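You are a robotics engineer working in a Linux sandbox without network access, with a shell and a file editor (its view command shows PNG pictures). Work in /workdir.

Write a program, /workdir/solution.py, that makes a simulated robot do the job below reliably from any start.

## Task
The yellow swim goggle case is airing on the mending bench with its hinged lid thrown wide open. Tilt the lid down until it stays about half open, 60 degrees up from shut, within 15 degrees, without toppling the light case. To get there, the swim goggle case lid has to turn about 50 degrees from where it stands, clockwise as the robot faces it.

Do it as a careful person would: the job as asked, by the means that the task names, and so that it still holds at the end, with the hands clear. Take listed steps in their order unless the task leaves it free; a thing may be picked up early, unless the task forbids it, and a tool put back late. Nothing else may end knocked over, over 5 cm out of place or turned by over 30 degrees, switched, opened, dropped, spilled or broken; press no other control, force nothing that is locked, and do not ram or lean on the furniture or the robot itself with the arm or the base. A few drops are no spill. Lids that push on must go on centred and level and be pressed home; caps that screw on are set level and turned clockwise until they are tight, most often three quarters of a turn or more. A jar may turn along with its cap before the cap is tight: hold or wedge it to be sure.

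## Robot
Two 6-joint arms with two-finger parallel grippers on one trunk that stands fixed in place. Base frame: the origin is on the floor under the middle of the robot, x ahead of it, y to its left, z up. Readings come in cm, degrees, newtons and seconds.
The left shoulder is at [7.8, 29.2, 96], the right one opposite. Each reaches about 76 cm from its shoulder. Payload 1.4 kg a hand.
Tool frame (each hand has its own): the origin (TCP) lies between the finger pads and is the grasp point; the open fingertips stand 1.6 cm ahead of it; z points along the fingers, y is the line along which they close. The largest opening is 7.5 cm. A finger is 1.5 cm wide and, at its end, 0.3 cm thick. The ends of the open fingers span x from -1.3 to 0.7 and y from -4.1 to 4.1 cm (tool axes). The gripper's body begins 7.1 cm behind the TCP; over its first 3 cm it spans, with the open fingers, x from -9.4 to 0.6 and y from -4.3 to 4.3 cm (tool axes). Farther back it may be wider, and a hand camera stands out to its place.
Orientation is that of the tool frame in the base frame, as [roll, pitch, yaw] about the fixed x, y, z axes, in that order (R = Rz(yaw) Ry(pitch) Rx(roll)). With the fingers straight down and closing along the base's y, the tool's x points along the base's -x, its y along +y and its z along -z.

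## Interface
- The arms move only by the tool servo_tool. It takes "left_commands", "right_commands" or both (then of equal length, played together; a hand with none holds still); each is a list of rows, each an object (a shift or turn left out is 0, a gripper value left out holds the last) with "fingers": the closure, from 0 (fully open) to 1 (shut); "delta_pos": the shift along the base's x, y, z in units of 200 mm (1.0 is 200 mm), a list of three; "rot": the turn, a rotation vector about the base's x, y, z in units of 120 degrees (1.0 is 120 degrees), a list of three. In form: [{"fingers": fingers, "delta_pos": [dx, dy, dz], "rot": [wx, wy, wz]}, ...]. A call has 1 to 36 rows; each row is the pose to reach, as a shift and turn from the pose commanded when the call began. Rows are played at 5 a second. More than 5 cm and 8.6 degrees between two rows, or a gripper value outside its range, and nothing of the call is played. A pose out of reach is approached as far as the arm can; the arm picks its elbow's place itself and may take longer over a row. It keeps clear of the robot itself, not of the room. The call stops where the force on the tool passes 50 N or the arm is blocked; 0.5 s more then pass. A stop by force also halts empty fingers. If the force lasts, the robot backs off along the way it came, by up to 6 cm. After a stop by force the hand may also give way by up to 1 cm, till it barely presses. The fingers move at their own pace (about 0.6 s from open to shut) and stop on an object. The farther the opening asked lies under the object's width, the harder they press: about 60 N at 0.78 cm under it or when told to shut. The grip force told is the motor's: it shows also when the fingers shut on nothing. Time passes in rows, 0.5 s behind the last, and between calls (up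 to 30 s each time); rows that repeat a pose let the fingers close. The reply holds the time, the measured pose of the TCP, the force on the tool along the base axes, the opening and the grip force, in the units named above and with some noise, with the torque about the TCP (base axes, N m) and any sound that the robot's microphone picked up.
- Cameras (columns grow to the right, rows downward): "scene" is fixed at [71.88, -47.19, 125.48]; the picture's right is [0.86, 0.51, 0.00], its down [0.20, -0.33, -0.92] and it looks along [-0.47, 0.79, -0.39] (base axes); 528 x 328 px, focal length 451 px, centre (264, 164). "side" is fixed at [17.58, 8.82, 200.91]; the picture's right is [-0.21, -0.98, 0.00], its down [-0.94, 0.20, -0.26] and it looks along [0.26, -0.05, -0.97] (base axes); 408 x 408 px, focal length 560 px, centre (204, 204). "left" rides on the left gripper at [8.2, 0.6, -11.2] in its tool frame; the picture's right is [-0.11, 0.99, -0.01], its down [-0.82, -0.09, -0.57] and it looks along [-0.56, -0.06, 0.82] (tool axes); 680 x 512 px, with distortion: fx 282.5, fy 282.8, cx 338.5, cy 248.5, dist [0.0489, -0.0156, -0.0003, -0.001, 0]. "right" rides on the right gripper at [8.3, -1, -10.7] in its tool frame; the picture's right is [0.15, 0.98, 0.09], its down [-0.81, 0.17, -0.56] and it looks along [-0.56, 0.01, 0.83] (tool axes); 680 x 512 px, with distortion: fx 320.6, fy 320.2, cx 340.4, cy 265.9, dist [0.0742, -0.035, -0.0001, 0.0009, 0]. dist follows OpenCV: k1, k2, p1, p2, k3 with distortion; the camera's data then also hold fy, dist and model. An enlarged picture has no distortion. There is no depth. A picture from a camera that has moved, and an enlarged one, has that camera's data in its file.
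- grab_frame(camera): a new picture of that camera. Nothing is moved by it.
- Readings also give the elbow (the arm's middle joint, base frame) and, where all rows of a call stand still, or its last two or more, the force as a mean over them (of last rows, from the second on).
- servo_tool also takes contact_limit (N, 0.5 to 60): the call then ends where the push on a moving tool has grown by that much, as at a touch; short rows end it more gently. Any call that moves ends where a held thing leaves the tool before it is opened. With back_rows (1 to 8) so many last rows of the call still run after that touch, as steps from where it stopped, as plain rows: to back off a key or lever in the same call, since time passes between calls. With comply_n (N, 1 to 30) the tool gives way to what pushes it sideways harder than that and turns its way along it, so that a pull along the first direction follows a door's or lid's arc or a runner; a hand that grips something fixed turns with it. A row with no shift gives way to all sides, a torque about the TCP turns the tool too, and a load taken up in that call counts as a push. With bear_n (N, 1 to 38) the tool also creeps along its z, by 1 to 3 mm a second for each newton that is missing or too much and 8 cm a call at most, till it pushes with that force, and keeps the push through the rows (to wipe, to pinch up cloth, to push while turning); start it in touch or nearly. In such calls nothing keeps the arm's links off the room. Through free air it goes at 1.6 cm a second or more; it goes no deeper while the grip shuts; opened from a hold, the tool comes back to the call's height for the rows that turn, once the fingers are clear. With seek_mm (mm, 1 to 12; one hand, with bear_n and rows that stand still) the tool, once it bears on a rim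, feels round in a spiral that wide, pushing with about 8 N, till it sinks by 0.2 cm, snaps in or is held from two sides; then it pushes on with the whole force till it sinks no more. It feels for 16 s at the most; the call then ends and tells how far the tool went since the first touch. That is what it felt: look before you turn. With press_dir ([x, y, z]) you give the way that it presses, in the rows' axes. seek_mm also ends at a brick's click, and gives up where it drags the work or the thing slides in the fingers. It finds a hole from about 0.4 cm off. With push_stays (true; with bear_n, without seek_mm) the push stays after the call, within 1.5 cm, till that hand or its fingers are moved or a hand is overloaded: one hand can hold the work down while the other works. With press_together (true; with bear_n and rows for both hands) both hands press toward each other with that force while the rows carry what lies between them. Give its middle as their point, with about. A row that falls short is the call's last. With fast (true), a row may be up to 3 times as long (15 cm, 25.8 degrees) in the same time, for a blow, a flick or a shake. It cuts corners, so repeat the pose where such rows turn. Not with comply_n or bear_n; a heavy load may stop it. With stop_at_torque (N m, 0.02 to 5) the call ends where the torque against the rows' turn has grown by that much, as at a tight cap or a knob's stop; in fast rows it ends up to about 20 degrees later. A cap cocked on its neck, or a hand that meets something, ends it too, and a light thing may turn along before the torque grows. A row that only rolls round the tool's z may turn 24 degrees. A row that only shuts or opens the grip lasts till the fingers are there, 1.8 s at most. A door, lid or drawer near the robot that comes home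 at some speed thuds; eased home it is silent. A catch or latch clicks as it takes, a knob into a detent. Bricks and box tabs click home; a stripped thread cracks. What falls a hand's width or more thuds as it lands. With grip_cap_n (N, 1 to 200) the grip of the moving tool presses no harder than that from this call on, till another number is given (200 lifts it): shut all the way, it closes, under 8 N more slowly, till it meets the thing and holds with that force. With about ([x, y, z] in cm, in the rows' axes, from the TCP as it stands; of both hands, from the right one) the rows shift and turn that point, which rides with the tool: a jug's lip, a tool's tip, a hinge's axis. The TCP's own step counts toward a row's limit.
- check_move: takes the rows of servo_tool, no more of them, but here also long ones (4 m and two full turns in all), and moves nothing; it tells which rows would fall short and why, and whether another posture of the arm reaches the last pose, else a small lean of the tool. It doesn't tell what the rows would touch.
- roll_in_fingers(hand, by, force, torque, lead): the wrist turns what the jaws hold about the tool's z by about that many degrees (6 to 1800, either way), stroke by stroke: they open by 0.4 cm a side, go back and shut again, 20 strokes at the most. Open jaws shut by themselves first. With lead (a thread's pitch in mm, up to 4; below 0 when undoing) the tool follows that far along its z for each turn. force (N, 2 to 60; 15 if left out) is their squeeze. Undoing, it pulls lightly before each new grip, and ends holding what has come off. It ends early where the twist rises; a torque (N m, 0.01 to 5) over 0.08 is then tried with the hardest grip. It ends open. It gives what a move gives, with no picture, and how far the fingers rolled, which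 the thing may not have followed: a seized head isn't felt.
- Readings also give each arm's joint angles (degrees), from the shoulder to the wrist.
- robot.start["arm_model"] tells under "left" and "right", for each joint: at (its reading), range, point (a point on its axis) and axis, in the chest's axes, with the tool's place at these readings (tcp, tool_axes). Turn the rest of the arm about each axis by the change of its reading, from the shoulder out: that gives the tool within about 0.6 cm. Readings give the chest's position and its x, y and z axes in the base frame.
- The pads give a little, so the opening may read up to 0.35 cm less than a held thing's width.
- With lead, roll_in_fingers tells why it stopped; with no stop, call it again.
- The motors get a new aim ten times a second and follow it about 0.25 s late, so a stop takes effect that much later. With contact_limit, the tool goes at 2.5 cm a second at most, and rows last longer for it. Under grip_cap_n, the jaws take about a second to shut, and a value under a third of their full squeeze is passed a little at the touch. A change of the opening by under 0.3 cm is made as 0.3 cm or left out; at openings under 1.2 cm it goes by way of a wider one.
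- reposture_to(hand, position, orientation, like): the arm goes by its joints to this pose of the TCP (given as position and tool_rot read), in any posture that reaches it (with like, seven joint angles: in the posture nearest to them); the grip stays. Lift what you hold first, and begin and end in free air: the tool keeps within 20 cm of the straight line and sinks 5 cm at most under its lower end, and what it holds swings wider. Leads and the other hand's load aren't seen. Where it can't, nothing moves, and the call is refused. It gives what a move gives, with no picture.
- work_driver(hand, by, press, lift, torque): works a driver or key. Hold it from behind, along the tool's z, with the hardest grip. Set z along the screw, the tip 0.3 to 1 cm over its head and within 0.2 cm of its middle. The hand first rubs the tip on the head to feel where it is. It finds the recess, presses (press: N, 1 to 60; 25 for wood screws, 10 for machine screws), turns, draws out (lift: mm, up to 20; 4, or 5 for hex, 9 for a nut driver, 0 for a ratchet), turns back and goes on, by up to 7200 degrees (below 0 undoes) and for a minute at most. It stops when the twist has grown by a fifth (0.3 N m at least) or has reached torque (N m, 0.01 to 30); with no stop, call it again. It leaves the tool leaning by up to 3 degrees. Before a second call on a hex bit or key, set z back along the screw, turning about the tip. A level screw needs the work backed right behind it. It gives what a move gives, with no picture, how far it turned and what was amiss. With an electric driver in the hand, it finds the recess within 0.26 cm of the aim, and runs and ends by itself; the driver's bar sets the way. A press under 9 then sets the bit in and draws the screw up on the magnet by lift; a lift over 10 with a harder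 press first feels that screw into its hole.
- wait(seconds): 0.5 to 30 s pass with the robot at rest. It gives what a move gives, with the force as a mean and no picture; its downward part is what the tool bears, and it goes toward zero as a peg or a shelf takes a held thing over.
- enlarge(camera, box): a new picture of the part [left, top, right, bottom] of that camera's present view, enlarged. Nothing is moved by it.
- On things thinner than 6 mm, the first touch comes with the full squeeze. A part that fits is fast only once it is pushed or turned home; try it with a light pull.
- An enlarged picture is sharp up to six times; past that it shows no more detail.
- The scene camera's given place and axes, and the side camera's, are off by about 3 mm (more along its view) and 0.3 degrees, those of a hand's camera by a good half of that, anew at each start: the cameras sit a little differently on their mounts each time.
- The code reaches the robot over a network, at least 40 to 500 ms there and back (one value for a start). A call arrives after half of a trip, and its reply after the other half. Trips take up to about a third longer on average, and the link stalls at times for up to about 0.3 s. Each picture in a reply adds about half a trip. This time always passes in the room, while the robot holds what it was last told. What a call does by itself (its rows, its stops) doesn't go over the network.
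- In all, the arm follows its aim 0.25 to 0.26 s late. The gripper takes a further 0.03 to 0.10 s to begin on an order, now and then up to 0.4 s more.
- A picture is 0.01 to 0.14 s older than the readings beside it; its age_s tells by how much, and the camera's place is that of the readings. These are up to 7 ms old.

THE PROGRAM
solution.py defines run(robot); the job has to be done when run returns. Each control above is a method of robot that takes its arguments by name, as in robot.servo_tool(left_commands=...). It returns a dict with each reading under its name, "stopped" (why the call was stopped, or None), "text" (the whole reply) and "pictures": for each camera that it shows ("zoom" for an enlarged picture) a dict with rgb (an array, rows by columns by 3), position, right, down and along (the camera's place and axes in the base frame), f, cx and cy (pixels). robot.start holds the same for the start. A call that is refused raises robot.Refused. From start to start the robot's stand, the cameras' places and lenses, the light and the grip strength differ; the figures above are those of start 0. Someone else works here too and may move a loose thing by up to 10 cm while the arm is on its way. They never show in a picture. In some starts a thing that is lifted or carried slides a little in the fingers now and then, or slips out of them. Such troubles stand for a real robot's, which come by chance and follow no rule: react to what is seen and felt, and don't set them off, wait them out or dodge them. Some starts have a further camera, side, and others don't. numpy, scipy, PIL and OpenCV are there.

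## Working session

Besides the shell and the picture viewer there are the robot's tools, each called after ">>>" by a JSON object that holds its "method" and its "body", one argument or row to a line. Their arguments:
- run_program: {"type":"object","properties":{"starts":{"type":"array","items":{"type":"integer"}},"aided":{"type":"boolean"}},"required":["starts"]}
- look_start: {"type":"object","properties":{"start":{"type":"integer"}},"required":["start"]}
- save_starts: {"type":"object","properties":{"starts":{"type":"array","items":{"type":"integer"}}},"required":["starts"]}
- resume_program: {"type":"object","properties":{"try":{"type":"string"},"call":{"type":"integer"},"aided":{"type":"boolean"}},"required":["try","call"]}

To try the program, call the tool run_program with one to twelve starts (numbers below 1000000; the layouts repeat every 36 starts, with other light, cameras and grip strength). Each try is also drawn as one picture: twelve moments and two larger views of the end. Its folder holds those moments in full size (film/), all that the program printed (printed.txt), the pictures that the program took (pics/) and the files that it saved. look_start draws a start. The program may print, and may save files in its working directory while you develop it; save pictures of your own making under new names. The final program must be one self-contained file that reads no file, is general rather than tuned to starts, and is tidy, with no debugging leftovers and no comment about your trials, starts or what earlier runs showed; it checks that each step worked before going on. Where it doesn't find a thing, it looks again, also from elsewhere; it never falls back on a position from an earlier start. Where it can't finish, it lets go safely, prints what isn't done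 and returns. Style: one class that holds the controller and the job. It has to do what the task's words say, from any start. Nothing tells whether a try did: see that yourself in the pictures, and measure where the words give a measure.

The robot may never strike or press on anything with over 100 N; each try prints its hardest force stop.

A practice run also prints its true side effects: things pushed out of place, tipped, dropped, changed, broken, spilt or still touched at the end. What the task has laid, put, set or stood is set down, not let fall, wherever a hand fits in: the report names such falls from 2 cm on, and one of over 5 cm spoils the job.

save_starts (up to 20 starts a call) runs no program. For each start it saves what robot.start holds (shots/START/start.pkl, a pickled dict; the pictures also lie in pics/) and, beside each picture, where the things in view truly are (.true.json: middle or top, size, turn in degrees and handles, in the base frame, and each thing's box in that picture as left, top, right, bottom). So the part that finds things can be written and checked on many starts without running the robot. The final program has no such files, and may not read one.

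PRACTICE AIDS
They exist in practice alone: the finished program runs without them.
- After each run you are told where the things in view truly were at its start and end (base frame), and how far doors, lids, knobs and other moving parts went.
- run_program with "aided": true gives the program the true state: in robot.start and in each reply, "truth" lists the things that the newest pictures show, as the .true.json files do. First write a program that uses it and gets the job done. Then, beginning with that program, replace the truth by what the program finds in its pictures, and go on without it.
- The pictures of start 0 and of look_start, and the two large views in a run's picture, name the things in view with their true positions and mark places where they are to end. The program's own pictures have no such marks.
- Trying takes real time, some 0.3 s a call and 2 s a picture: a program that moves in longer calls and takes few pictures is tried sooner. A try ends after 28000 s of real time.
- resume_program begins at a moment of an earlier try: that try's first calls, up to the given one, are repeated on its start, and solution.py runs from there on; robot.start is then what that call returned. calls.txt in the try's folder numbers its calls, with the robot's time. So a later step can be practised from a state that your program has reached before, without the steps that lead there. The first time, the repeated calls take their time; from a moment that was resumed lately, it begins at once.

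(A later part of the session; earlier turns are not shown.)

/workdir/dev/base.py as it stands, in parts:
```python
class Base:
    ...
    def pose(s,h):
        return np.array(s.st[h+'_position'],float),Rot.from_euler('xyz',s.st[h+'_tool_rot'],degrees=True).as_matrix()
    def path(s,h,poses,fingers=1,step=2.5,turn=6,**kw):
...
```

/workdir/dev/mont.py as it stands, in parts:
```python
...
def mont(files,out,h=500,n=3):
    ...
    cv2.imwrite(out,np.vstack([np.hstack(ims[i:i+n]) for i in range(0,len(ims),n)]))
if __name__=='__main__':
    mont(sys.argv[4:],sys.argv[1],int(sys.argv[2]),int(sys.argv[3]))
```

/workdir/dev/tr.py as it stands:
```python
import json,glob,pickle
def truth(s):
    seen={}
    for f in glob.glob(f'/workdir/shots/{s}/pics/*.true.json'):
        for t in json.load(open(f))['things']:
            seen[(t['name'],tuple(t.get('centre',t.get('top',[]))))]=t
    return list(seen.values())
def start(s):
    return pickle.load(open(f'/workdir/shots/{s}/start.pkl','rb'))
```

>>> {"method": "run_program", "body": {
  "starts": [0,1,3,4,6,7,8,10,11,12,15,19],
  "aided": true
}}

```text
start 0: the program ran to its end; ended at 8 s after 11 calls; force stops 0; side effects: none; picture: runs/005_start0/film.png
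truly, at the start (base frame, cm): swim goggle case lid middle [55.6, 7.5, 87.1], turned to 110.0 degrees (shut 0.0, open 110.0); fabric dye box middle [54.1, -18.1, 87.4], turned 14.0 degrees; swim goggle case middle [58.7, 3.7, 83.5], turned 39.0 degrees; thread spool middle [62.6, -8.8, 84.1], turned -157.0 degrees; coat button middle [63.4, 10.8, 81.8], turned -156.0 degrees; thread spool middle [64.6, -2.3, 84.1], turned 179.0 degrees; size tab middle [66.1, 9.2, 81.8], turned -71.0 degrees
truly, at the end (base frame, cm): swim goggle case lid middle [55.6, 7.5, 87.1], turned to 110.0 degrees (shut 0.0, open 110.0); fabric dye box middle [54.1, -18.1, 87.4], turned 14.0 degrees
truly, parts that move: swim goggle case lid turns from 0 (shut) to 110 (open) degrees: 110 at the start, 110 to 110 on the way, 110 at the end

start 1: the program ran to its end; ended at 9 s after 11 calls; force stops 0; side effects: none; picture: runs/005_start1/film.png
truly, at the start (base frame, cm): swim goggle case lid middle [62.8, -10.5, 99.6], turned to 110.0 degrees (shut 0.0, open 110.0); body lotion bottle middle [50.4, -22.7, 100.6], turned -60.0 degrees; body lotion pump middle [50.0, -23.0, 110.2], slid to -0.0 (shut 0.0, open 1.3); bubble bath bottle middle [55.6, 9.7, 100.6], turned 16.0 degrees; bubble bath flip lid middle [55.7, 9.6, 108.3], turned to -0.0 degrees (shut 0.0, open 150.0); thread spool middle [67.2, -32.4, 96.1], turned 149.0 degrees; swim goggle case middle [66.5, -6.2, 95.5], turned 140.0 degrees; thread spool middle [71.0, -22.2, 96.1], turned 138.0 degrees; size tab middle [71.0, -10.0, 93.4], turned -104.0 degrees
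truly, at the end (base frame, cm): swim goggle case lid middle [62.8, -10.5, 99.6], turned to 110.0 degrees (shut 0.0, open 110.0); body lotion pump middle [50.0, -23.0, 110.2], slid to -0.0 (shut 0.0, open 1.3); body lotion bottle middle [50.4, -22.7, 100.6], turned -60.0 degrees; bubble bath flip lid middle [55.7, 9.6, 108.3], turned to -0.0 degrees (shut 0.0, open 150.0); bubble bath bottle middle [55.6, 9.7, 100.6], turned 16.0 degrees
truly, parts that move: swim goggle case lid turns from 0 (shut) to 110 (open) degrees: 110 at the start, 110 to 110 on the way, 110 at the end; body lotion pump slides from 0 (shut) to 13 (open) mm: -0 at the start, -0 to -0 on the way, -0 at the end; bubble bath flip lid turns from 0 (shut) to 150 (open) degrees: -0 at the start, -0 to -0 on the way, -0 at the end

start 3: the program ran to its end; ended at 11 s after 11 calls; force stops 0; side effects: none; picture: runs/005_start3/film.png
truly, at the start (base frame, cm): swim goggle case lid middle [58.2, -3.1, 104.1], turned to 108.4 degrees (shut 0.0, open 110.0); lint roller middle [70.7, -51.1, 100.3], turned 140.0 degrees
truly, at the end (base frame, cm): swim goggle case lid middle [58.2, -3.1, 104.1], turned to 108.4 degrees (shut 0.0, open 110.0); thread spool middle [66.4, -16.8, 100.3], turned 148.0 degrees; swim goggle case middle [62.8, -6.6, 99.6], turned 53.0 degrees
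truly, parts that move: swim goggle case lid turns from 0 (shut) to 110 (open) degrees: 108.4 at the start, 108.4 to 108.4 on the way, 108.4 at the end

start 4: the program ran to its end; ended at 10 s after 11 calls; force stops 0; side effects: none; picture: runs/005_start4/film.png
truly, at the start (base frame, cm): swim goggle case lid middle [61.1, -9.2, 94.7], turned to 110.0 degrees (shut 0.0, open 110.0); white wash bottle middle [57.9, 16.5, 98.6], turned -39.0 degrees; swim goggle case middle [65.8, -6.2, 90.5], turned 124.0 degrees; thread spool middle [75.0, -24.1, 91.0], turned 157.0 degrees; empty bobbin middle [78.4, -30.4, 89.0], turned -134.0 degrees; size tab middle [77.0, -13.3, 88.5], turned -158.0 degrees; thread spool middle [80.6, -23.2, 91.0], turned -178.0 degrees; iron-on patch middle [80.7, 37.4, 88.6], turned -128.0 degrees; sewing tape measure middle [79.9, -46.2, 89.2], turned -144.0 degrees; lint roller middle [80.5, -55.4, 91.2], turned 176.0 degrees
truly, at the end (base frame, cm): swim goggle case lid middle [61.1, -9.2, 94.7], turned to 110.0 degrees (shut 0.0, open 110.0); white wash bottle middle [57.9, 16.5, 98.6], turned -39.0 degrees
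truly, parts that move: swim goggle case lid turns from 0 (shut) to 110 (open) degrees: 110 at the start, 110 to 110 on the way, 110 at the end

start 6: the program ran to its end; ended at 7 s after 11 calls; force stops 0; side effects: none; picture: runs/005_start6/film.png
truly, at the start (base frame, cm): swim goggle case lid middle [59.0, -4.7, 101.9], turned to 104.5 degrees (shut 0.0, open 110.0); pain relief box middle [54.2, 20.0, 100.2], turned -168.0 degrees; toilet roll middle [59.5, -26.7, 100.9], turned -85.0 degrees; thread spool middle [70.0, -28.7, 98.2], turned -133.0 degrees; swim goggle case middle [63.1, -1.4, 97.5], turned 128.0 degrees; thread spool middle [65.2, -14.9, 98.2], turned 165.0 degrees; iron-on patch middle [71.4, 37.8, 95.6], turned -148.0 degrees
truly, at the end (base frame, cm): swim goggle case lid middle [59.0, -4.7, 101.9], turned to 104.5 degrees (shut 0.0, open 110.0); pain relief box middle [54.2, 20.0, 100.2], turned -168.0 degrees; toilet roll middle [59.5, -26.7, 100.9], turned -85.0 degrees; thread spool middle [65.2, -14.9, 98.2], turned 165.0 degrees; thread spool middle [70.0, -28.7, 98.2], turned -133.0 degrees
truly, parts that move: swim goggle case lid turns from 0 (shut) to 110 (open) degrees: 104.5 at the start, 104.5 to 104.5 on the way, 104.5 at the end

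start 7: the program ran to its end; ended at 10 s after 11 calls; force stops 0; side effects: none; picture: runs/005_start7/film.png
truly, at the start (base frame, cm): swim goggle case lid middle [63.5, -1.2, 102.7], turned to 103.7 degrees (shut 0.0, open 110.0); vinegar bottle middle [59.6, -21.8, 109.1], turned -88.0 degrees; swim goggle case middle [67.0, 2.7, 98.4], turned 139.0 degrees
truly, at the end (base frame, cm): swim goggle case lid middle [63.5, -1.2, 102.7], turned to 103.7 degrees (shut 0.0, open 110.0); vinegar bottle middle [59.6, -21.8, 109.1], turned -88.0 degrees
truly, parts that move: swim goggle case lid turns from 0 (shut) to 110 (open) degrees: 103.7 at the start, 103.7 to 103.7 on the way, 103.7 at the end

start 8: the program ran to its end; ended at 9 s after 11 calls; force stops 0; side effects: none; picture: runs/005_start8/film.png
truly, at the start (base frame, cm): swim goggle case lid middle [58.2, 8.3, 104.4], turned to 110.0 degrees (shut 0.0, open 110.0); fabric dye box middle [58.6, 31.6, 107.0], turned -128.0 degrees; vinegar bottle middle [55.2, -18.7, 111.5], turned 125.0 degrees; swim goggle case middle [63.1, 6.3, 100.4], turned 68.0 degrees
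truly, at the end (base frame, cm): swim goggle case lid middle [58.2, 8.3, 104.4], turned to 110.0 degrees (shut 0.0, open 110.0); vinegar bottle middle [55.2, -18.7, 111.5], turned 125.0 degrees; fabric dye box middle [58.6, 31.6, 107.0], turned -128.0 degrees; dry shampoo can middle [69.0, -16.8, 109.2], turned -68.0 degrees; swim goggle case middle [63.1, 6.3, 100.4], turned 68.0 degrees
truly, parts that move: swim goggle case lid turns from 0 (shut) to 110 (open) degrees: 110 at the start, 110 to 110 on the way, 110 at the end

start 10: the program ran to its end; ended at 8 s after 11 calls; force stops 0; side effects: none; picture: runs/005_start10/film.png
truly, at the start (base frame, cm): swim goggle case lid middle [61.0, 4.0, 94.0], turned to 104.5 degrees (shut 0.0, open 110.0); roll-on deodorant middle [59.3, 26.7, 92.4], turned -129.0 degrees; swim goggle case middle [65.7, 6.7, 89.5], turned 121.0 degrees; thread spool middle [75.6, -24.1, 90.0], turned 172.0 degrees; sewing tape measure middle [77.1, -36.3, 88.2], turned -140.0 degrees; size tab middle [77.7, -10.0, 87.5], turned -62.0 degrees; iron-on patch middle [81.3, 42.2, 87.5], turned 170.0 degrees; thread spool middle [81.1, -17.4, 90.0], turned -178.0 degrees
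truly, at the end (base frame, cm): swim goggle case lid middle [61.0, 4.0, 94.0], turned to 104.5 degrees (shut 0.0, open 110.0); roll-on deodorant middle [59.3, 26.7, 92.4], turned -129.0 degrees
truly, parts that move: swim goggle case lid turns from 0 (shut) to 110 (open) degrees: 104.5 at the start, 104.5 to 104.5 on the way, 104.5 at the end

start 11: the program ran to its end; ended at 7 s after 11 calls; force stops 0; side effects: none; picture: runs/005_start11/film.png
truly, at the start (base frame, cm): swim goggle case lid middle [61.2, 7.2, 104.3], turned to 110.0 degrees (shut 0.0, open 110.0); swim goggle case middle [66.6, 9.1, 100.0], turned 110.0 degrees
truly, at the end (base frame, cm): swim goggle case lid middle [61.2, 7.2, 104.3], turned to 110.0 degrees (shut 0.0, open 110.0); swim goggle case middle [66.6, 9.1, 100.0], turned 110.0 degrees
truly, parts that move: swim goggle case lid turns from 0 (shut) to 110 (open) degrees: 110 at the start, 110 to 110 on the way, 110 at the end

start 12: the program ran to its end; ended at 12 s after 11 calls; force stops 0; side effects: none; picture: runs/005_start12/film.png
truly, at the start (base frame, cm): swim goggle case lid middle [52.5, 8.0, 82.0], turned to 110.0 degrees (shut 0.0, open 110.0); white wash bottle middle [48.0, 30.1, 85.6], turned -177.0 degrees; swim goggle case middle [56.2, 5.0, 78.4], turned 51.0 degrees; thread spool middle [57.8, -14.3, 78.9], turned -177.0 degrees; thread spool middle [60.9, -4.5, 78.9], turned -144.0 degrees; cocktail napkin middle [65.3, 24.3, 76.8], its own corners [[56.6, 32.7, 76.8], [56.8, 16.1, 76.8], [73.4, 16.1, 76.8], [73.3, 32.7, 76.8]], 100% lying open; coat button middle [65.8, 10.5, 76.8], turned -145.0 degrees; iron-on patch middle [55.6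, 51.3, 76.8], turned 161.0 degrees
truly, at the end (base frame, cm): swim goggle case lid middle [52.5, 8.0, 82.0], turned to 110.0 degrees (shut 0.0, open 110.0); white wash bottle middle [48.0, 30.1, 85.6], turned -177.0 degrees
truly, parts that move: swim goggle case lid turns from 0 (shut) to 110 (open) degrees: 110 at the start, 110 to 110 on the way, 110 at the end

start 15: the program ran to its end; ended at 7 s after 11 calls; force stops 0; side effects: none; picture: runs/005_start15/film.png
truly, at the start (base frame, cm): swim goggle case lid middle [43.9, 5.1, 82.3], turned to 110.0 degrees (shut 0.0, open 110.0); night cream jar middle [48.6, 24.8, 82.0], turned 141.0 degrees; swim goggle case middle [47.6, 1.8, 78.7], turned 48.0 degrees; bubble bath flip lid middle [55.2, -8.0, 92.0], turned to -0.0 degrees (shut 0.0, open 150.0); bubble bath bottle middle [55.3, -8.0, 84.3], turned -122.0 degrees; thread spool middle [55.7, -15.4, 79.2], turned -160.0 degrees; thread spool middle [61.3, -16.8, 79.2], turned -167.0 degrees; cocktail napkin middle [67.2, 12.7, 77.0], its own corners [[59.2, 21.8, 77.0], [58.0, 5.2, 77.0], [74.7, 3.9, 77.0], [75.8, 20.5, 77.0]], 100% lying open; size tab middle [61.1, -5.8, 77.0], turned -74.0 degrees; iron-on patch middle [59.6, 40.1, 77.0], turned -178.0 degrees
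truly, at the end (base frame, cm): swim goggle case lid middle [43.9, 5.1, 82.3], turned to 110.0 degrees (shut 0.0, open 110.0); night cream jar middle [48.6, 24.8, 82.0], turned 141.0 degrees; bubble bath flip lid middle [55.2, -8.0, 92.0], turned to -0.0 degrees (shut 0.0, open 150.0)
truly, parts that move: swim goggle case lid turns from 0 (shut) to 110 (open) degrees: 110 at the start, 110 to 110 on the way, 110 at the end; bubble bath flip lid turns from 0 (shut) to 150 (open) degrees: -0 at the start, -0 to -0 on the way, -0 at the end

start 19: the program ran to its end; ended at 9 s after 11 calls; force stops 0; side effects: none; picture: runs/005_start19/film.png
truly, at the start (base frame, cm): swim goggle case lid middle [50.3, -3.6, 86.8], turned to 102.6 degrees (shut 0.0, open 110.0); allergy tablets box middle [54.2, 16.4, 85.5], turned 68.0 degrees; swim goggle case middle [55.1, -3.6, 82.7], turned 90.0 degrees; thread spool middle [69.2, -8.7, 83.2], turned 138.0 degrees
truly, at the end (base frame, cm): swim goggle case lid middle [50.3, -3.6, 86.8], turned to 102.6 degrees (shut 0.0, open 110.0); allergy tablets box middle [54.2, 16.4, 85.5], turned 68.0 degrees
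truly, parts that move: swim goggle case lid turns from 0 (shut) to 110 (open) degrees: 102.6 at the start, 102.6 to 102.6 on the way, 102.6 at the end
```

```bash
cd /workdir/dev; cat > data.py <<'EOF'
import pickle,numpy as np
from tr import truth,start
S=[0, 1, 3, 4, 6, 7, 8, 10, 11, 12, 15, 19]
def look(s): return pickle.load(open(f'/workdir/runs/005_start{s}/look.pkl','rb'))
def tcase(T):
    l=[t for t in T if t['name']=='swim goggle case lid'][0]; c=[t for t in T if t['name']=='swim goggle case'][0]
    a=l['axis']; fr=np.degrees(np.arctan2(a[0],-a[1]))
    return np.array([c['centre'][0],c['centre'][1],c['foot_top_z'][1],fr,l['now'],*c['size']])
EOF
python3 -c "
from data import *; from mont import mont
ims=[]
for s in (1,6,7,8,11,19):
    d=look(s)
    ims+=[d['full']['side']['rgb'][...,::-1].copy()]+[d['wide'][h]['rgb'][...,::-1].copy() for h in ('left','right')]+[d['full']['right']['rgb'][...,::-1].copy()]
mont(ims,'m.jpg',300,4)
ims=[]
import cv2
for s in S:
    d=look(s)
    for c,p in d['zoom'].items():
        im=cv2.GaussianBlur(p['rgb'].astype(np.float32),(0,0),1); R,G,B=im.transpose(2,0,1)
        y=(np.minimum(R,G)-B)/(np.minimum(R,G)+8)
        ims.append(cv2.applyColorMap((np.clip(y,0,1)*255).astype(np.uint8),cv2.COLORMAP_JET))
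mont(ims,'m2.jpg',170,8)
"
```

```text
(no output)
```

View /workdir/dev/m.jpg

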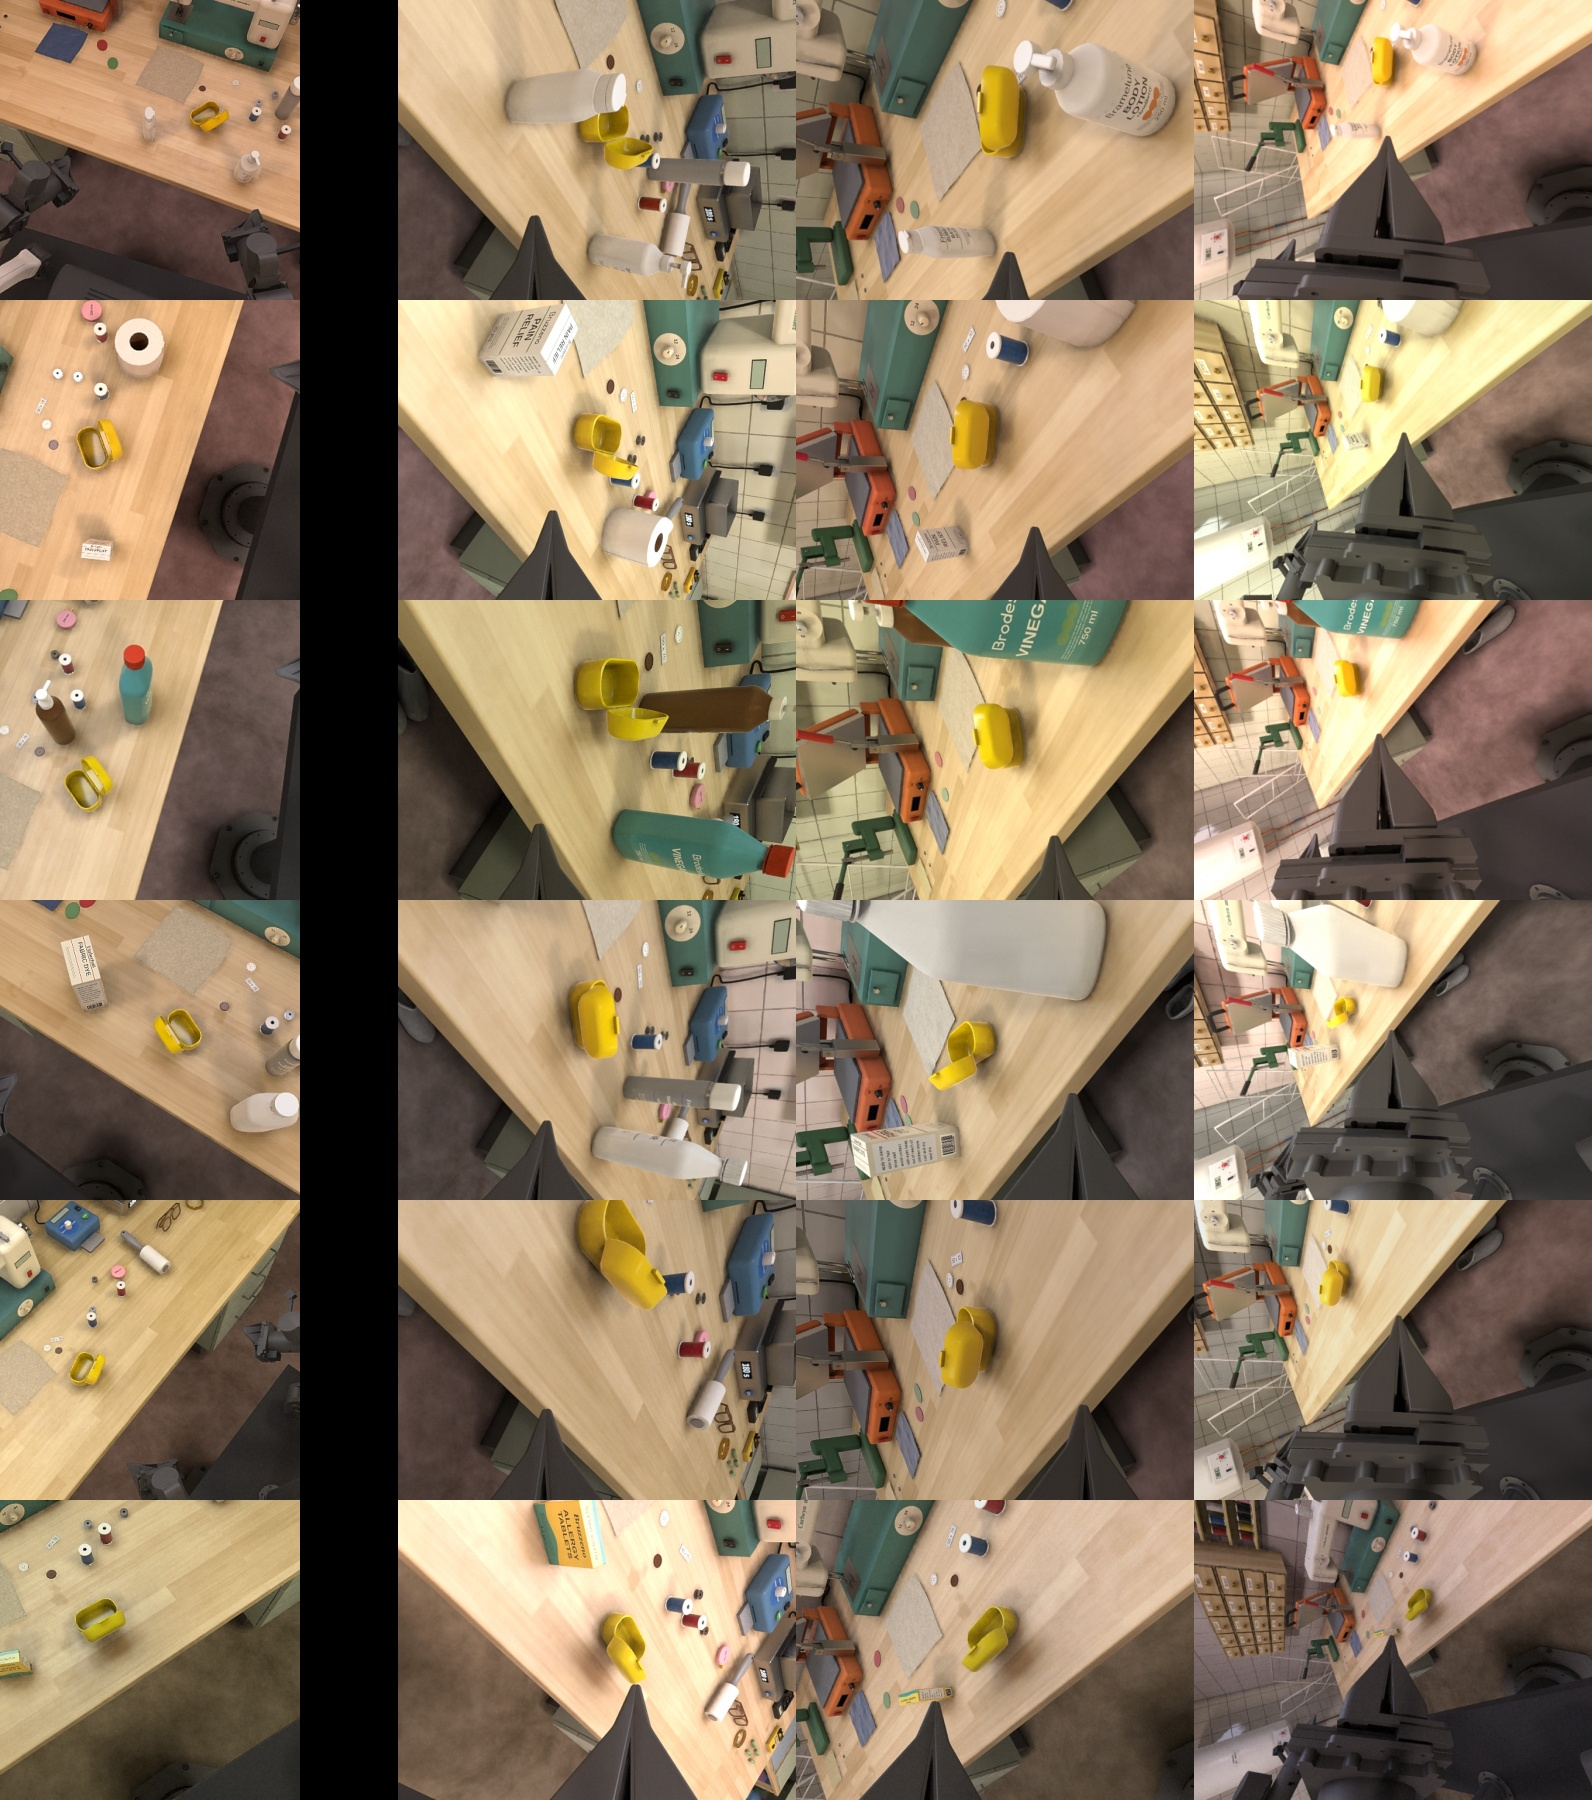

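View /workdir/dev/m2.jpg

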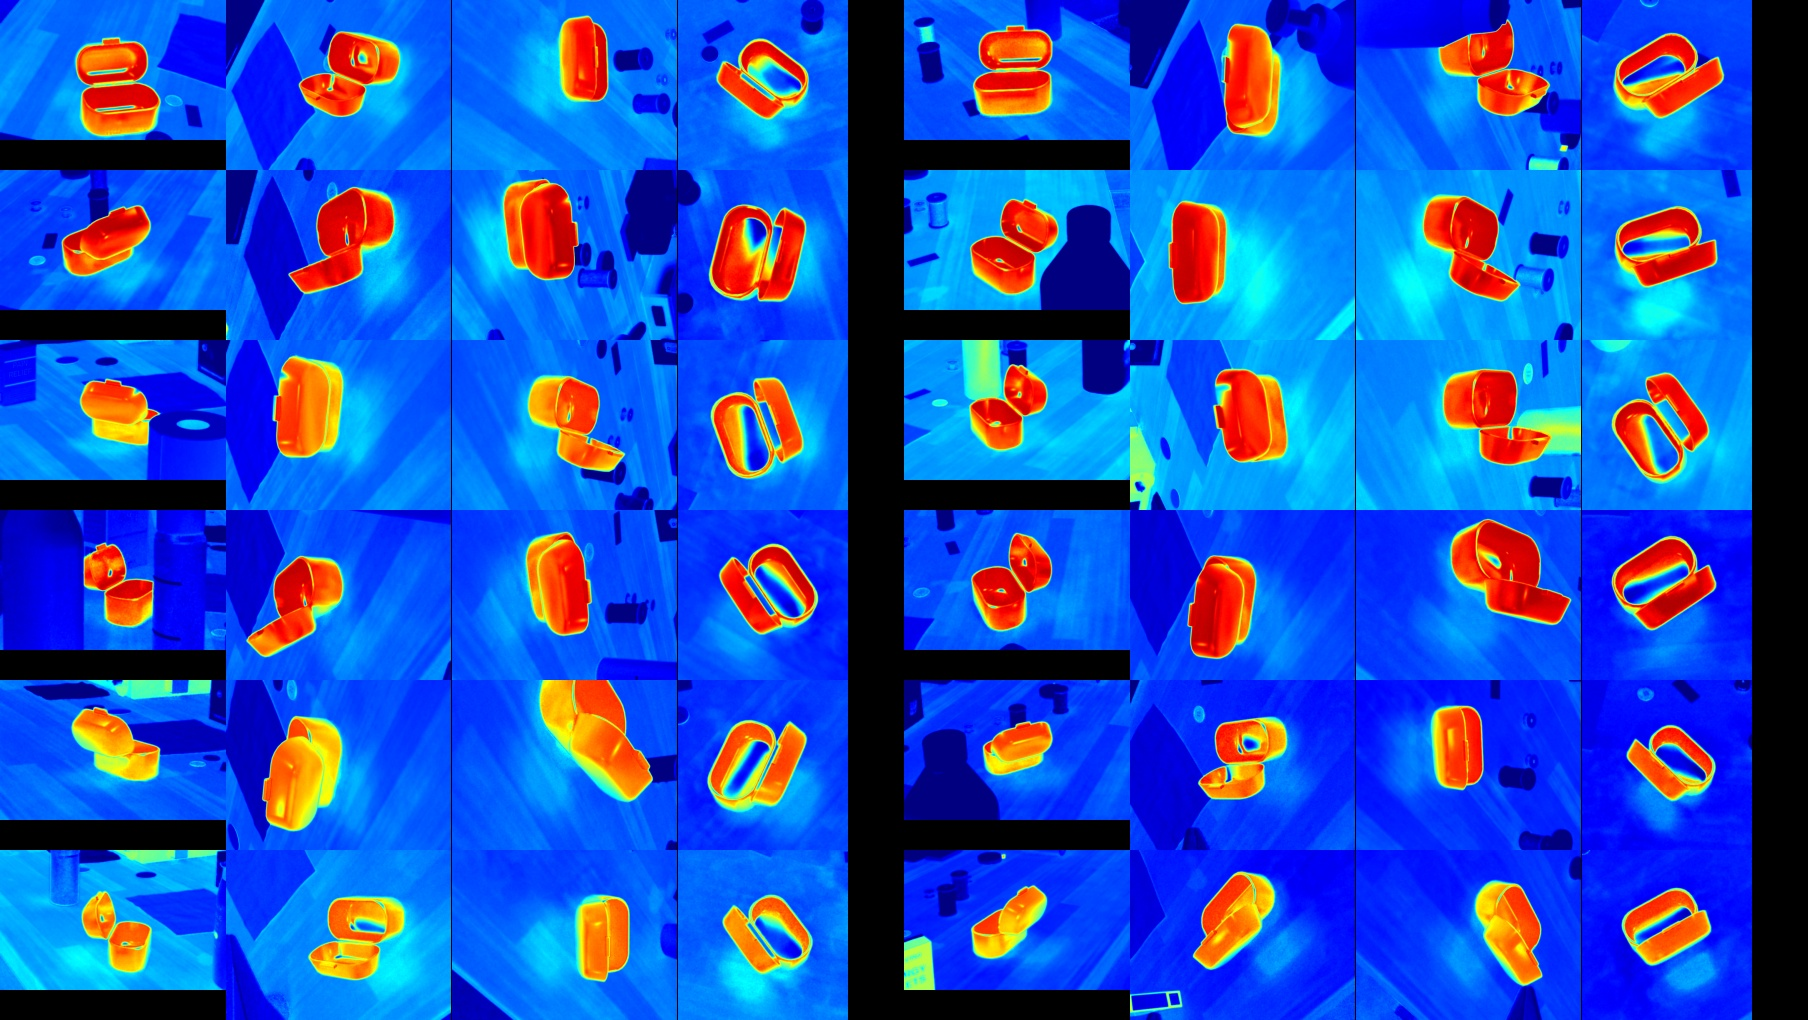

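```bash
cd /workdir/dev; cat > fit0.py <<'EOF'
import numpy as np, cv2
from scipy.spatial.transform import Rotation as Rot
from scipy import ndimage
from data import *
np.set_printoptions(precision=3,suppress=True,linewidth=200)
def ring(L,W,rc,inset,z):
    a=np.radians(np.concatenate([np.linspace(k,k+90,7) for k in (0,90,180,270)]))
    su=np.repeat([1,-1,-1,1],7); sv=np.repeat([1,1,-1,-1],7)
    return np.c_[su*(W/2-rc)+(rc-inset)*np.cos(a), sv*(L/2-rc)+(rc-inset)*np.sin(a), np.full(28,z)]
def model(c):
    x,y,z,fr,th,W,l,h,d,rc,fb,fl,e,gap,tw,tl,t0,t1=c
    L,H,D,rc,fb,fl,e,gap,tw,tl,t0,t1=np.array([l,h,d,rc,fb,fl,e,gap,tw,tl,t0,t1])*W
    A=np.radians([0,30,60,90])
    base=np.vstack([ring(L,W,rc,0,-gap)]+[ring(L,W,rc,fb*(1-np.cos(a)),-H+fb*(1-np.sin(a))) for a in A])
    lid=np.vstack([ring(L,W,rc,0,gap)]+[ring(L,W,rc,fl*(1-np.cos(a)),D-fl*(1-np.sin(a))) for a in A])
    tab=np.array([[W/2+u,v,w] for u in (0,tl) for v in (-tw/2,tw/2) for w in (t0,t1)])
    hp=np.array([-W/2-e,0,0]); Rl=Rot.from_euler('y',-th,degrees=True).as_matrix()
    X=np.vstack([base,(np.vstack([lid,tab])-hp)@Rl.T+hp])
    return X@Rot.from_euler('z',fr,degrees=True).as_matrix().T+[x,y,z]
PARTS=[np.arange(140),np.arange(140,280),np.arange(280,288)]
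def yellow(rgb):
    R,G,B=cv2.GaussianBlur(rgb.astype(np.float32),(0,0),0.8).transpose(2,0,1)
    lo=np.minimum(R,G); y=(lo-B)/(lo+8); hue=(G-B)/np.maximum(R-B,1)
    ok=(hue>0.6)&(hue<1.2)&(lo>25)
    core=ok&(y>0.6)
    if core.sum()<10: return core
    thr=0.5*np.median(y[core])+0.5*np.clip(np.median(y[~core]),0.2,0.4)
    lab,n=ndimage.label(ok&(y>thr))
    cnt=np.bincount(lab[core],minlength=n+1); cnt[0]=0
    return ndimage.binary_fill_holes((cnt>0.15*cnt.max())[lab])
def mkview(p,tcp=None):
    m=yellow(p['rgb']); cs,_=cv2.findContours(cv2.resize(m.astype(np.uint8),None,fx=2,fy=2,interpolation=cv2.INTER_NEAREST),cv2.RETR_EXTERNAL,cv2.CHAIN_APPROX_NONE)
    e=(np.vstack([c[:,0] for c in cs])+.5)/2; Hh,Ww=m.shape
    e=e[(e[:,0]>3)&(e[:,1]>3)&(e[:,0]<Ww-3)&(e[:,1]<Hh-3)]
    e=e[np.linspace(0,len(e)-1,300).astype(int)]
    return dict(p=p,pos=np.array(p['position']),ax=np.array([p['right'],p['down'],p['along']]),e=(e-[p['cx'],p['cy']])/p['f'],piv=np.array(p['position'] if tcp is None else tcp),
       sig=np.r_[[.3]*3,[np.radians(.25)]*3] if tcp is None else np.r_[[.6]*3,[np.radians(3)]*3],d=np.zeros(6),hand=tcp is not None)
def campose(v):
    R=Rot.from_rotvec(v['d'][3:]).as_matrix()
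    return v['piv']+v['d'][:3]+R@(v['pos']-v['piv']), v['ax']@R.T
def match(v,X):
    pos,ax=campose(v); Y=(X-pos)@ax.T; uv=Y[:,:2]/Y[:,2:]; e=v['e']
    best=np.full(len(e),np.inf); I=np.zeros(len(e),int);Jx=I.copy();T=np.zeros(len(e));N=np.zeros((len(e),2))
    for part in PARTS:
        i=part[cv2.convexHull(uv[part].astype(np.float32),returnPoints=False)[:,0]]; j=np.roll(i,-1)
        d=uv[j]-uv[i]; ln=np.linalg.norm(d,axis=1); k=ln>1e-6; i,j,d,ln=i[k],j[k],d[k],ln[k]; n=np.c_[d[:,1],-d[:,0]]/ln[:,None]
        s=e@n.T-(uv[i]*n).sum(1); k=s.argmax(1); s=s.max(1); b=s<best
        t=np.clip(((e-uv[i[k]])*d[k]).sum(1)/ln[k]**2,0,1)
        best[b]=s[b];I[b]=i[k][b];Jx[b]=j[k][b];T[b]=t[b];N[b]=n[k][b]
    N3=np.c_[N,-(N*uv[I]).sum(1)]; sc=np.linalg.norm(N3,axis=1)
    return best*Y[I,2]/sc,I,Jx,T,(N3/sc[:,None])@ax
def centre(v,X):
    for _ in range(2):
        pos,ax=campose(v); Y=(X-pos)@ax.T; uv=Y[:,:2]/Y[:,2:]
        a=np.r_[(v['e'].min(0)+v['e'].max(0))/2,1]@ax; b=np.r_[(uv.min(0)+uv.max(0))/2,1]@ax
        v['d'][3:]+=np.cross(a/np.linalg.norm(a),b/np.linalg.norm(b))
def fit(views,c0,sig,its=30):
    c=c0.copy(); n=len(c); 
    for it in range(its):
        scale=max(0.06,1.0*0.75**it)
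        X=model(c); dX=np.stack([(model(c+1e-4*e)-X)/1e-4 for e in np.eye(n)],-1)
        S=np.r_[sig,np.concatenate([v['sig'] for v in views])]
        A=np.diag(1/S**2); g=-np.r_[c-c0,np.concatenate([v['d'] for v in views])]/S**2
        for k,v in enumerate(views):
            r,I,Jx,T,N=match(v,X); P=X[I]+T[:,None]*(X[Jx]-X[I]); dP=dX[I]+T[:,None,None]*(dX[Jx]-dX[I])
            Jm=np.c_[-np.einsum('pi,pik->pk',N,dP),N,np.cross(P-v['piv']-v['d'][:3],N)]
            w=0.15/(scale**2+r**2); idx=np.r_[:n,n+6*k:n+6*k+6]
            A[np.ix_(idx,idx)]+=Jm.T@(Jm*w[:,None]); g[idx]-=Jm.T@(w*r); v['r']=r
        st=np.linalg.solve(A,g); c+=st[:n]
        for k,v in enumerate(views): v['d']+=st[n+6*k:n+6*k+6]
    return c,np.sqrt(np.diag(np.linalg.inv(A)))[:n]
def draw(v,X):
    p=v['p']; im=p['rgb'][...,::-1].copy(); pos,ax=campose(v); Y=(X-pos)@ax.T; uv=Y[:,:2]/Y[:,2:]*p['f']+[p['cx'],p['cy']]-.5
    for part in PARTS: cv2.polylines(im,[np.round(cv2.convexHull(uv[part].astype(np.float32))*16).astype(np.int32)],True,(255,0,0),1,cv2.LINE_AA,4)
    for q in v['e']*p['f']+[p['cx'],p['cy']]: cv2.circle(im,(int(q[0]),int(q[1])),1,(0,0,255),-1)
    return im
if __name__=='__main__':
    from mont import mont
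    out=[];ims=[]
    for s in S:
        d=look(s); t=tcase(d['truth'])
        c0=np.r_[t[:5],t[6],1.79,.715,.45,.42,.1,.15,.01,0.0,.4,.12,.03,.1]
        sig=np.r_[5,5,5,20,20,1,[.1]*12]
        V=[mkview(p,d['state'].get(c+'_position')) for c,p in d['zoom'].items()]
        for v in V:
            if v['hand']: centre(v,model(c0))
        c,sd=fit(V,c0,sig); out.append(c[6:])
        print(s,(c-c0)[:6].round(2),c[6:],[round(float(np.median(abs(v['r']))),3) for v in V])
        print('      ',[np.r_[v['d'][:3],np.degrees(v['d'][3:])].round(1) for v in V if v['hand']])
        if s in (0,3,8): ims+=[draw(v,model(c)) for v in V]
    print(np.median(out,0),np.std(out,0))
    mont(ims,'m.jpg',360,4)
EOF
time python3 fit0.py
```

```text
Traceback (most recent call last):
  File "/workdir/dev/fit0.py", line 81, in <module>
    d=look(s); t=tcase(d['truth'])
                 ~~~~~^^^^^^^^^^^^
  File "/workdir/dev/data.py", line 6, in tcase
    l=[t for t in T if t['name']=='swim goggle case lid'][0]; c=[t for t in T if t['name']=='swim goggle case'][0]
                                                                ~~~~~~~~~~~~~~~~~~~~~~~~~~~~~~~~~~~~~~~~~~~~~~~^^^
IndexError: list index out of range

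real	0m0.283s
user	0m0.435s
sys	0m0.029s
```

View /workdir/dev/m.jpg

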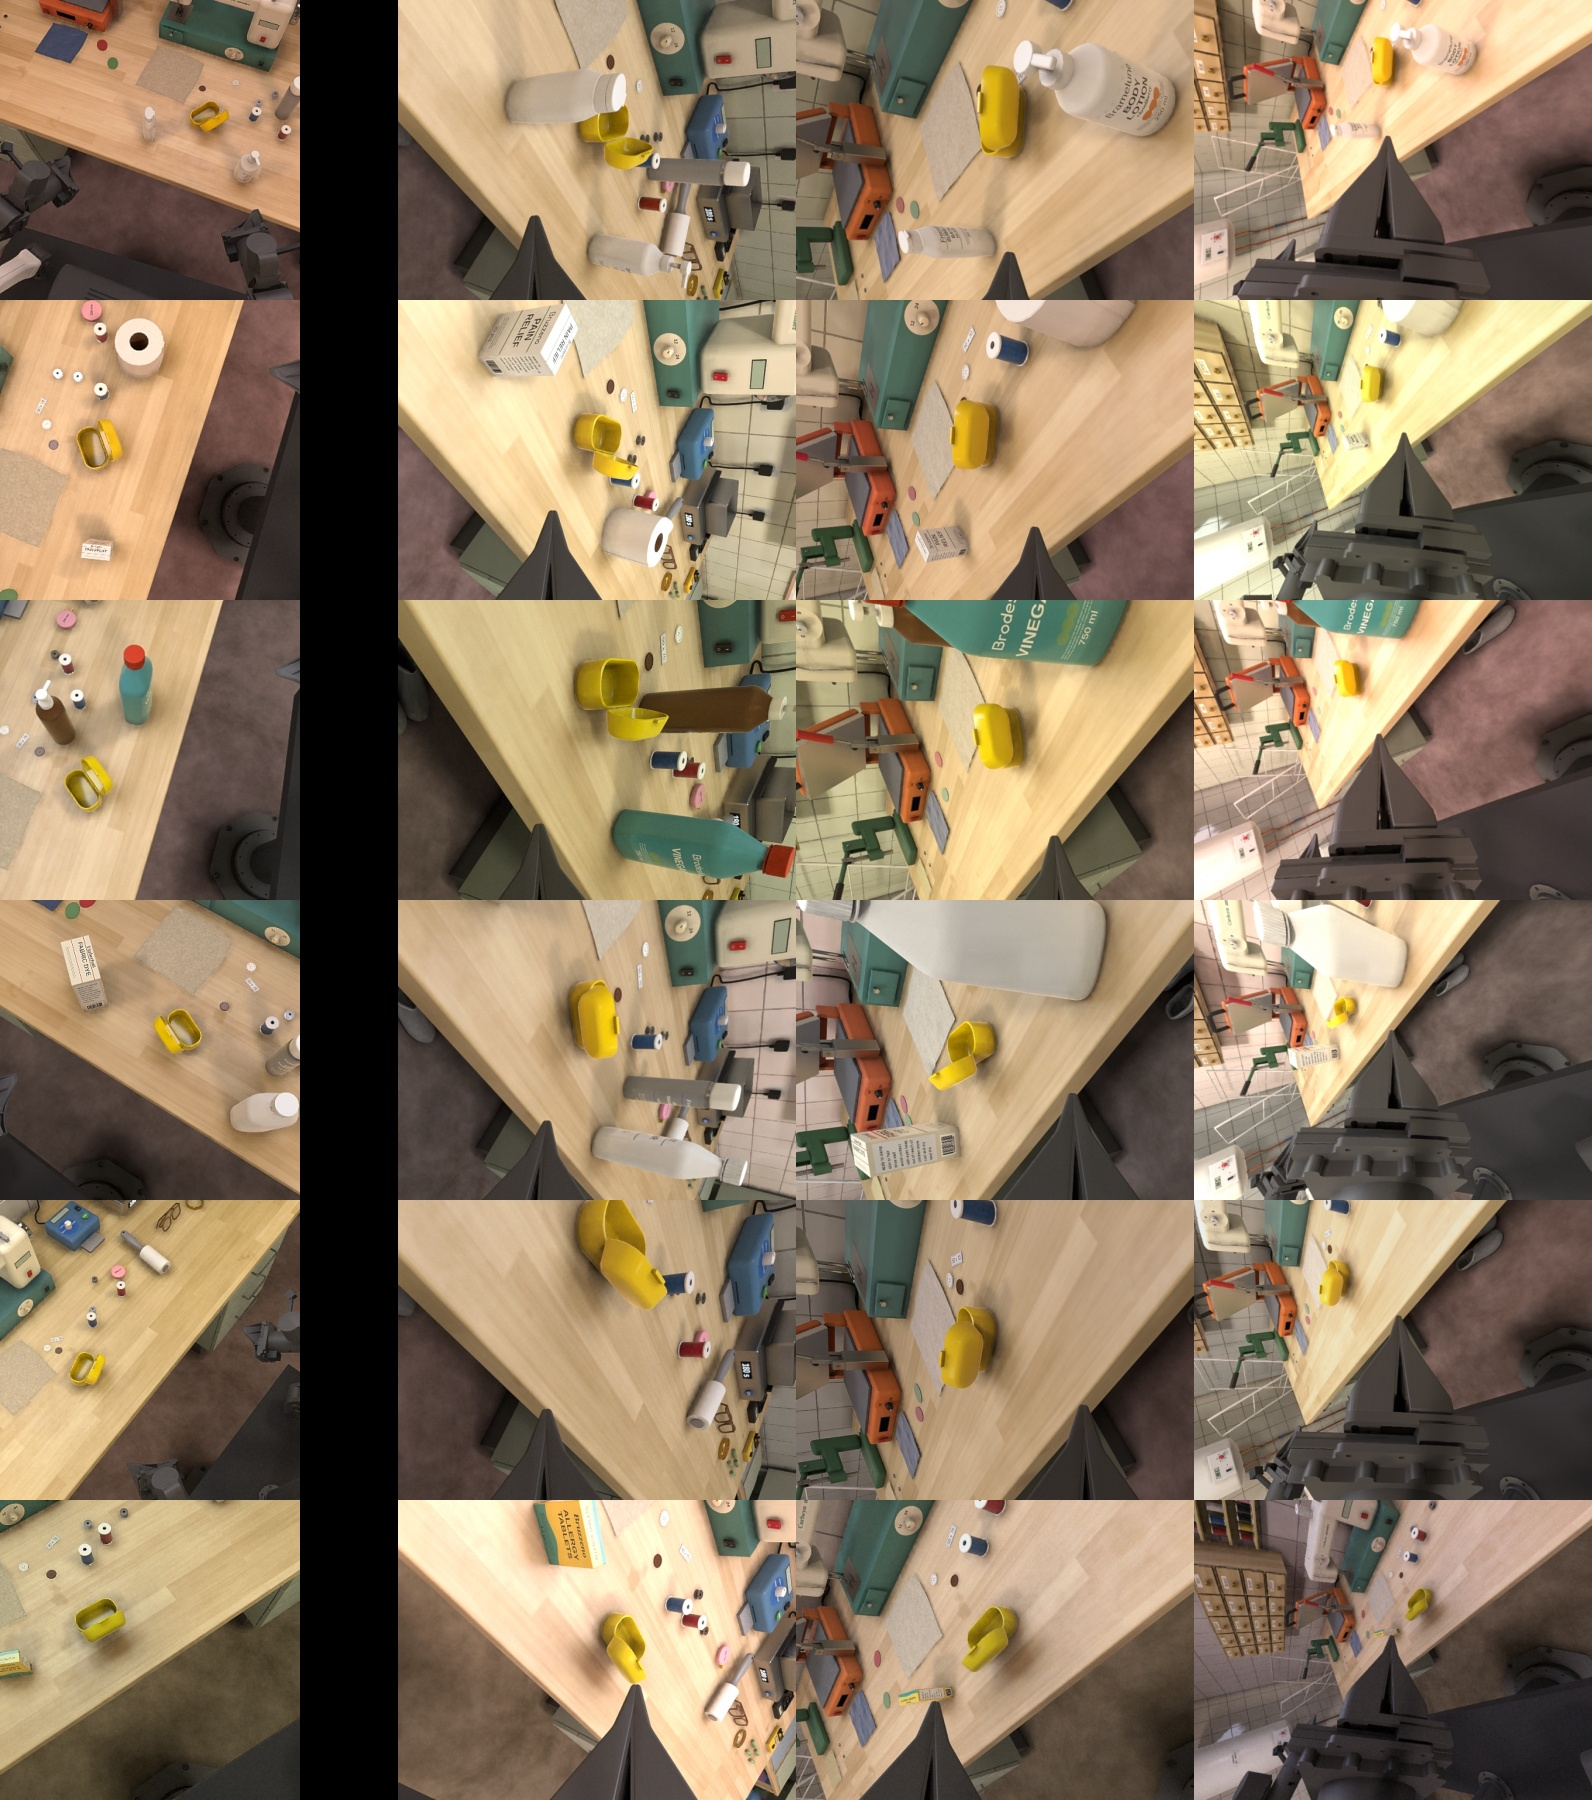

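```bash
cd /workdir/dev; python3 - <<'EOF'
s=open('data.py').read()
s=s.replace("def look(s): return pickle.load(open(f'/workdir/runs/005_start{s}/look.pkl','rb'))","def look(s):\n    d=pickle.load(open(f'/workdir/runs/005_start{s}/look.pkl','rb')); d['truth']+=truth(s); return d")
open('data.py','w').write(s)
EOF
time python3 fit0.py
```

```text
0 [-0.09  0.34 -0.19  0.37 -0.24 -0.12] [ 1.819  0.756  0.502  0.419  0.21   0.348  0.04  -0.025  0.415  0.116 -0.     0.084] [0.029, 0.037, 0.023, 0.023]
       [array([-0.1,  0.2, -0.1,  1.8,  0.4, -0.2]), array([ 0.1, -0.1, -0.5,  1.3,  1.8, -3.5])]
1 [-0.18 -0.4  -0.19 -0.23  1.5  -0.14] [ 1.816  0.733  0.474  0.427  0.191  0.293  0.036 -0.02   0.435  0.126  0.041  0.085] [0.027, 0.024, 0.034, 0.03]
       [array([-0.2, -0.1,  0.4, -1.2, -2.1,  0.9]), array([ 0.3, -0.2, -0.4,  2.4,  1.5, -2.5])]
3 [ 0.63 -0.2  -0.8  -0.24  0.83 -0.22] [ 1.823  0.758  0.499  0.43   0.194  0.319  0.053 -0.01   0.42   0.121 -0.007  0.087] [0.028, 0.035, 0.019, 0.046]
       [array([-0.2,  0.2,  0.2, -3. , -1.7,  1.3]), array([-0.5, -0.4,  0.3, -4.4, -0.6, -1.4])]
4 [-0.26  0.41  0.54 -0.26  0.32 -0.21] [ 1.807  0.785  0.499  0.416  0.237  0.316  0.034 -0.017  0.431  0.124 -0.011  0.056] [0.027, 0.027, 0.027, 0.08]
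       [array([ 0.2, -0. , -1.1, -1.8,  4.1, -0. ]), array([ 0. ,  0.4, -0.4, -2.4,  1.4,  1.6])]
6 [-0.1   0.1   0.64 -0.24  0.77 -0.26] [ 1.819  0.735  0.501  0.422  0.168  0.302  0.052 -0.007  0.434  0.138  0.035  0.061] [0.037, 0.118, 0.028, 0.032]
       [array([-0.1,  0. , -0.7, -1.6,  1.6,  2.3]), array([ 0.1, -0.1,  0.3,  1.2,  0.4,  0.8])]
7 [ 0.04 -0.08  0.05  0.18  0.45 -0.14] [ 1.784  0.743  0.526  0.422  0.2    0.388  0.027 -0.007  0.422  0.098 -0.013  0.058] [0.04, 0.021, 0.027, 0.037]
       [array([-0.3,  0. ,  0.5,  2.2, -0.7, -0.1]), array([ 0.4,  0.2, -0.6,  2.2,  1.8, -0.1])]
8 [ 0.16  0.56 -0.31  0.09  1.38 -0.07] [ 1.774  0.743  0.492  0.429  0.19   0.322  0.014 -0.001  0.413  0.111  0.001  0.064] [0.033, 0.029, 0.024, 0.029]
       [array([ 0.3, -0.3, -0.5, -4.8,  2. , -1.3]), array([-0.4,  0.1,  0. , -1.3, -1. ,  0.2])]
10 [-0.04  0.08  0.37 -0.05  1.03 -0.22] [ 1.821  0.788  0.474  0.417  0.255  0.282  0.048 -0.03   0.423  0.144 -0.003  0.093] [0.03, 0.022, 0.035, 0.023]
       [array([-0.1,  0.1,  0.2, -3.1, -0.3, -0.6]), array([ 0.7, -0.4, -0.8,  7.5,  0.9, -3.7])]
11 [-0.44  0.14  0.77 -0.27  0.88 -0.29] [1.807 0.747 0.494 0.433 0.171 0.276 0.042 0.002 0.416 0.115 0.003 0.069] [0.051, 0.037, 0.056, 0.062]
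       [array([ 0.2,  0.5, -0.6, -3. ,  1.2, -1. ]), array([ 0.2, -0.2, -0.2,  5. ,  1.3, -2.5])]
12 [-0.24  0.   -0.06 -0.27 -0.01 -0.17] [ 1.781  0.755  0.481  0.414  0.223  0.291  0.026 -0.008  0.405  0.124 -0.008  0.087] [0.029, 0.029, 0.025, 0.028]
       [array([ 0.1,  0.2, -0.2,  0.4,  0.6, -0.1]), array([-0.4, -0.2, -0. , -3.3, -0.2,  0.5])]
15 [-0.08 -0.05 -0.85  0.33  0.65 -0.17] [ 1.838  0.756  0.488  0.441  0.262  0.314  0.035 -0.012  0.407  0.113  0.03   0.052] [0.03, 0.036, 0.031, 0.035]
       [array([-0.5, -0. ,  0.3, -0.2, -2.7,  0.4]), array([-0.2,  0.3, -1. ,  2.2,  3.9,  1.9])]
19 [ 0.27 -0.06 -0.25  0.22  0.98 -0.14] [1.795 0.735 0.475 0.434 0.146 0.255 0.017 0.002 0.41  0.124 0.001 0.088] [0.025, 0.032, 0.035, 0.038]
       [array([ 0. , -0.2, -0. ,  0.3,  2. , -0.8]), array([ 0.3,  0. , -0.8,  2.1,  4.5,  1.4])]
[ 1.812  0.751  0.493  0.425  0.197  0.308  0.036 -0.009  0.418  0.122  0.     0.076] [0.019 0.017 0.015 0.008 0.034 0.033 0.012 0.01  0.01  0.012 0.018 0.014]
real	0m4.072s
user	0m4.188s
sys	0m0.104s
```

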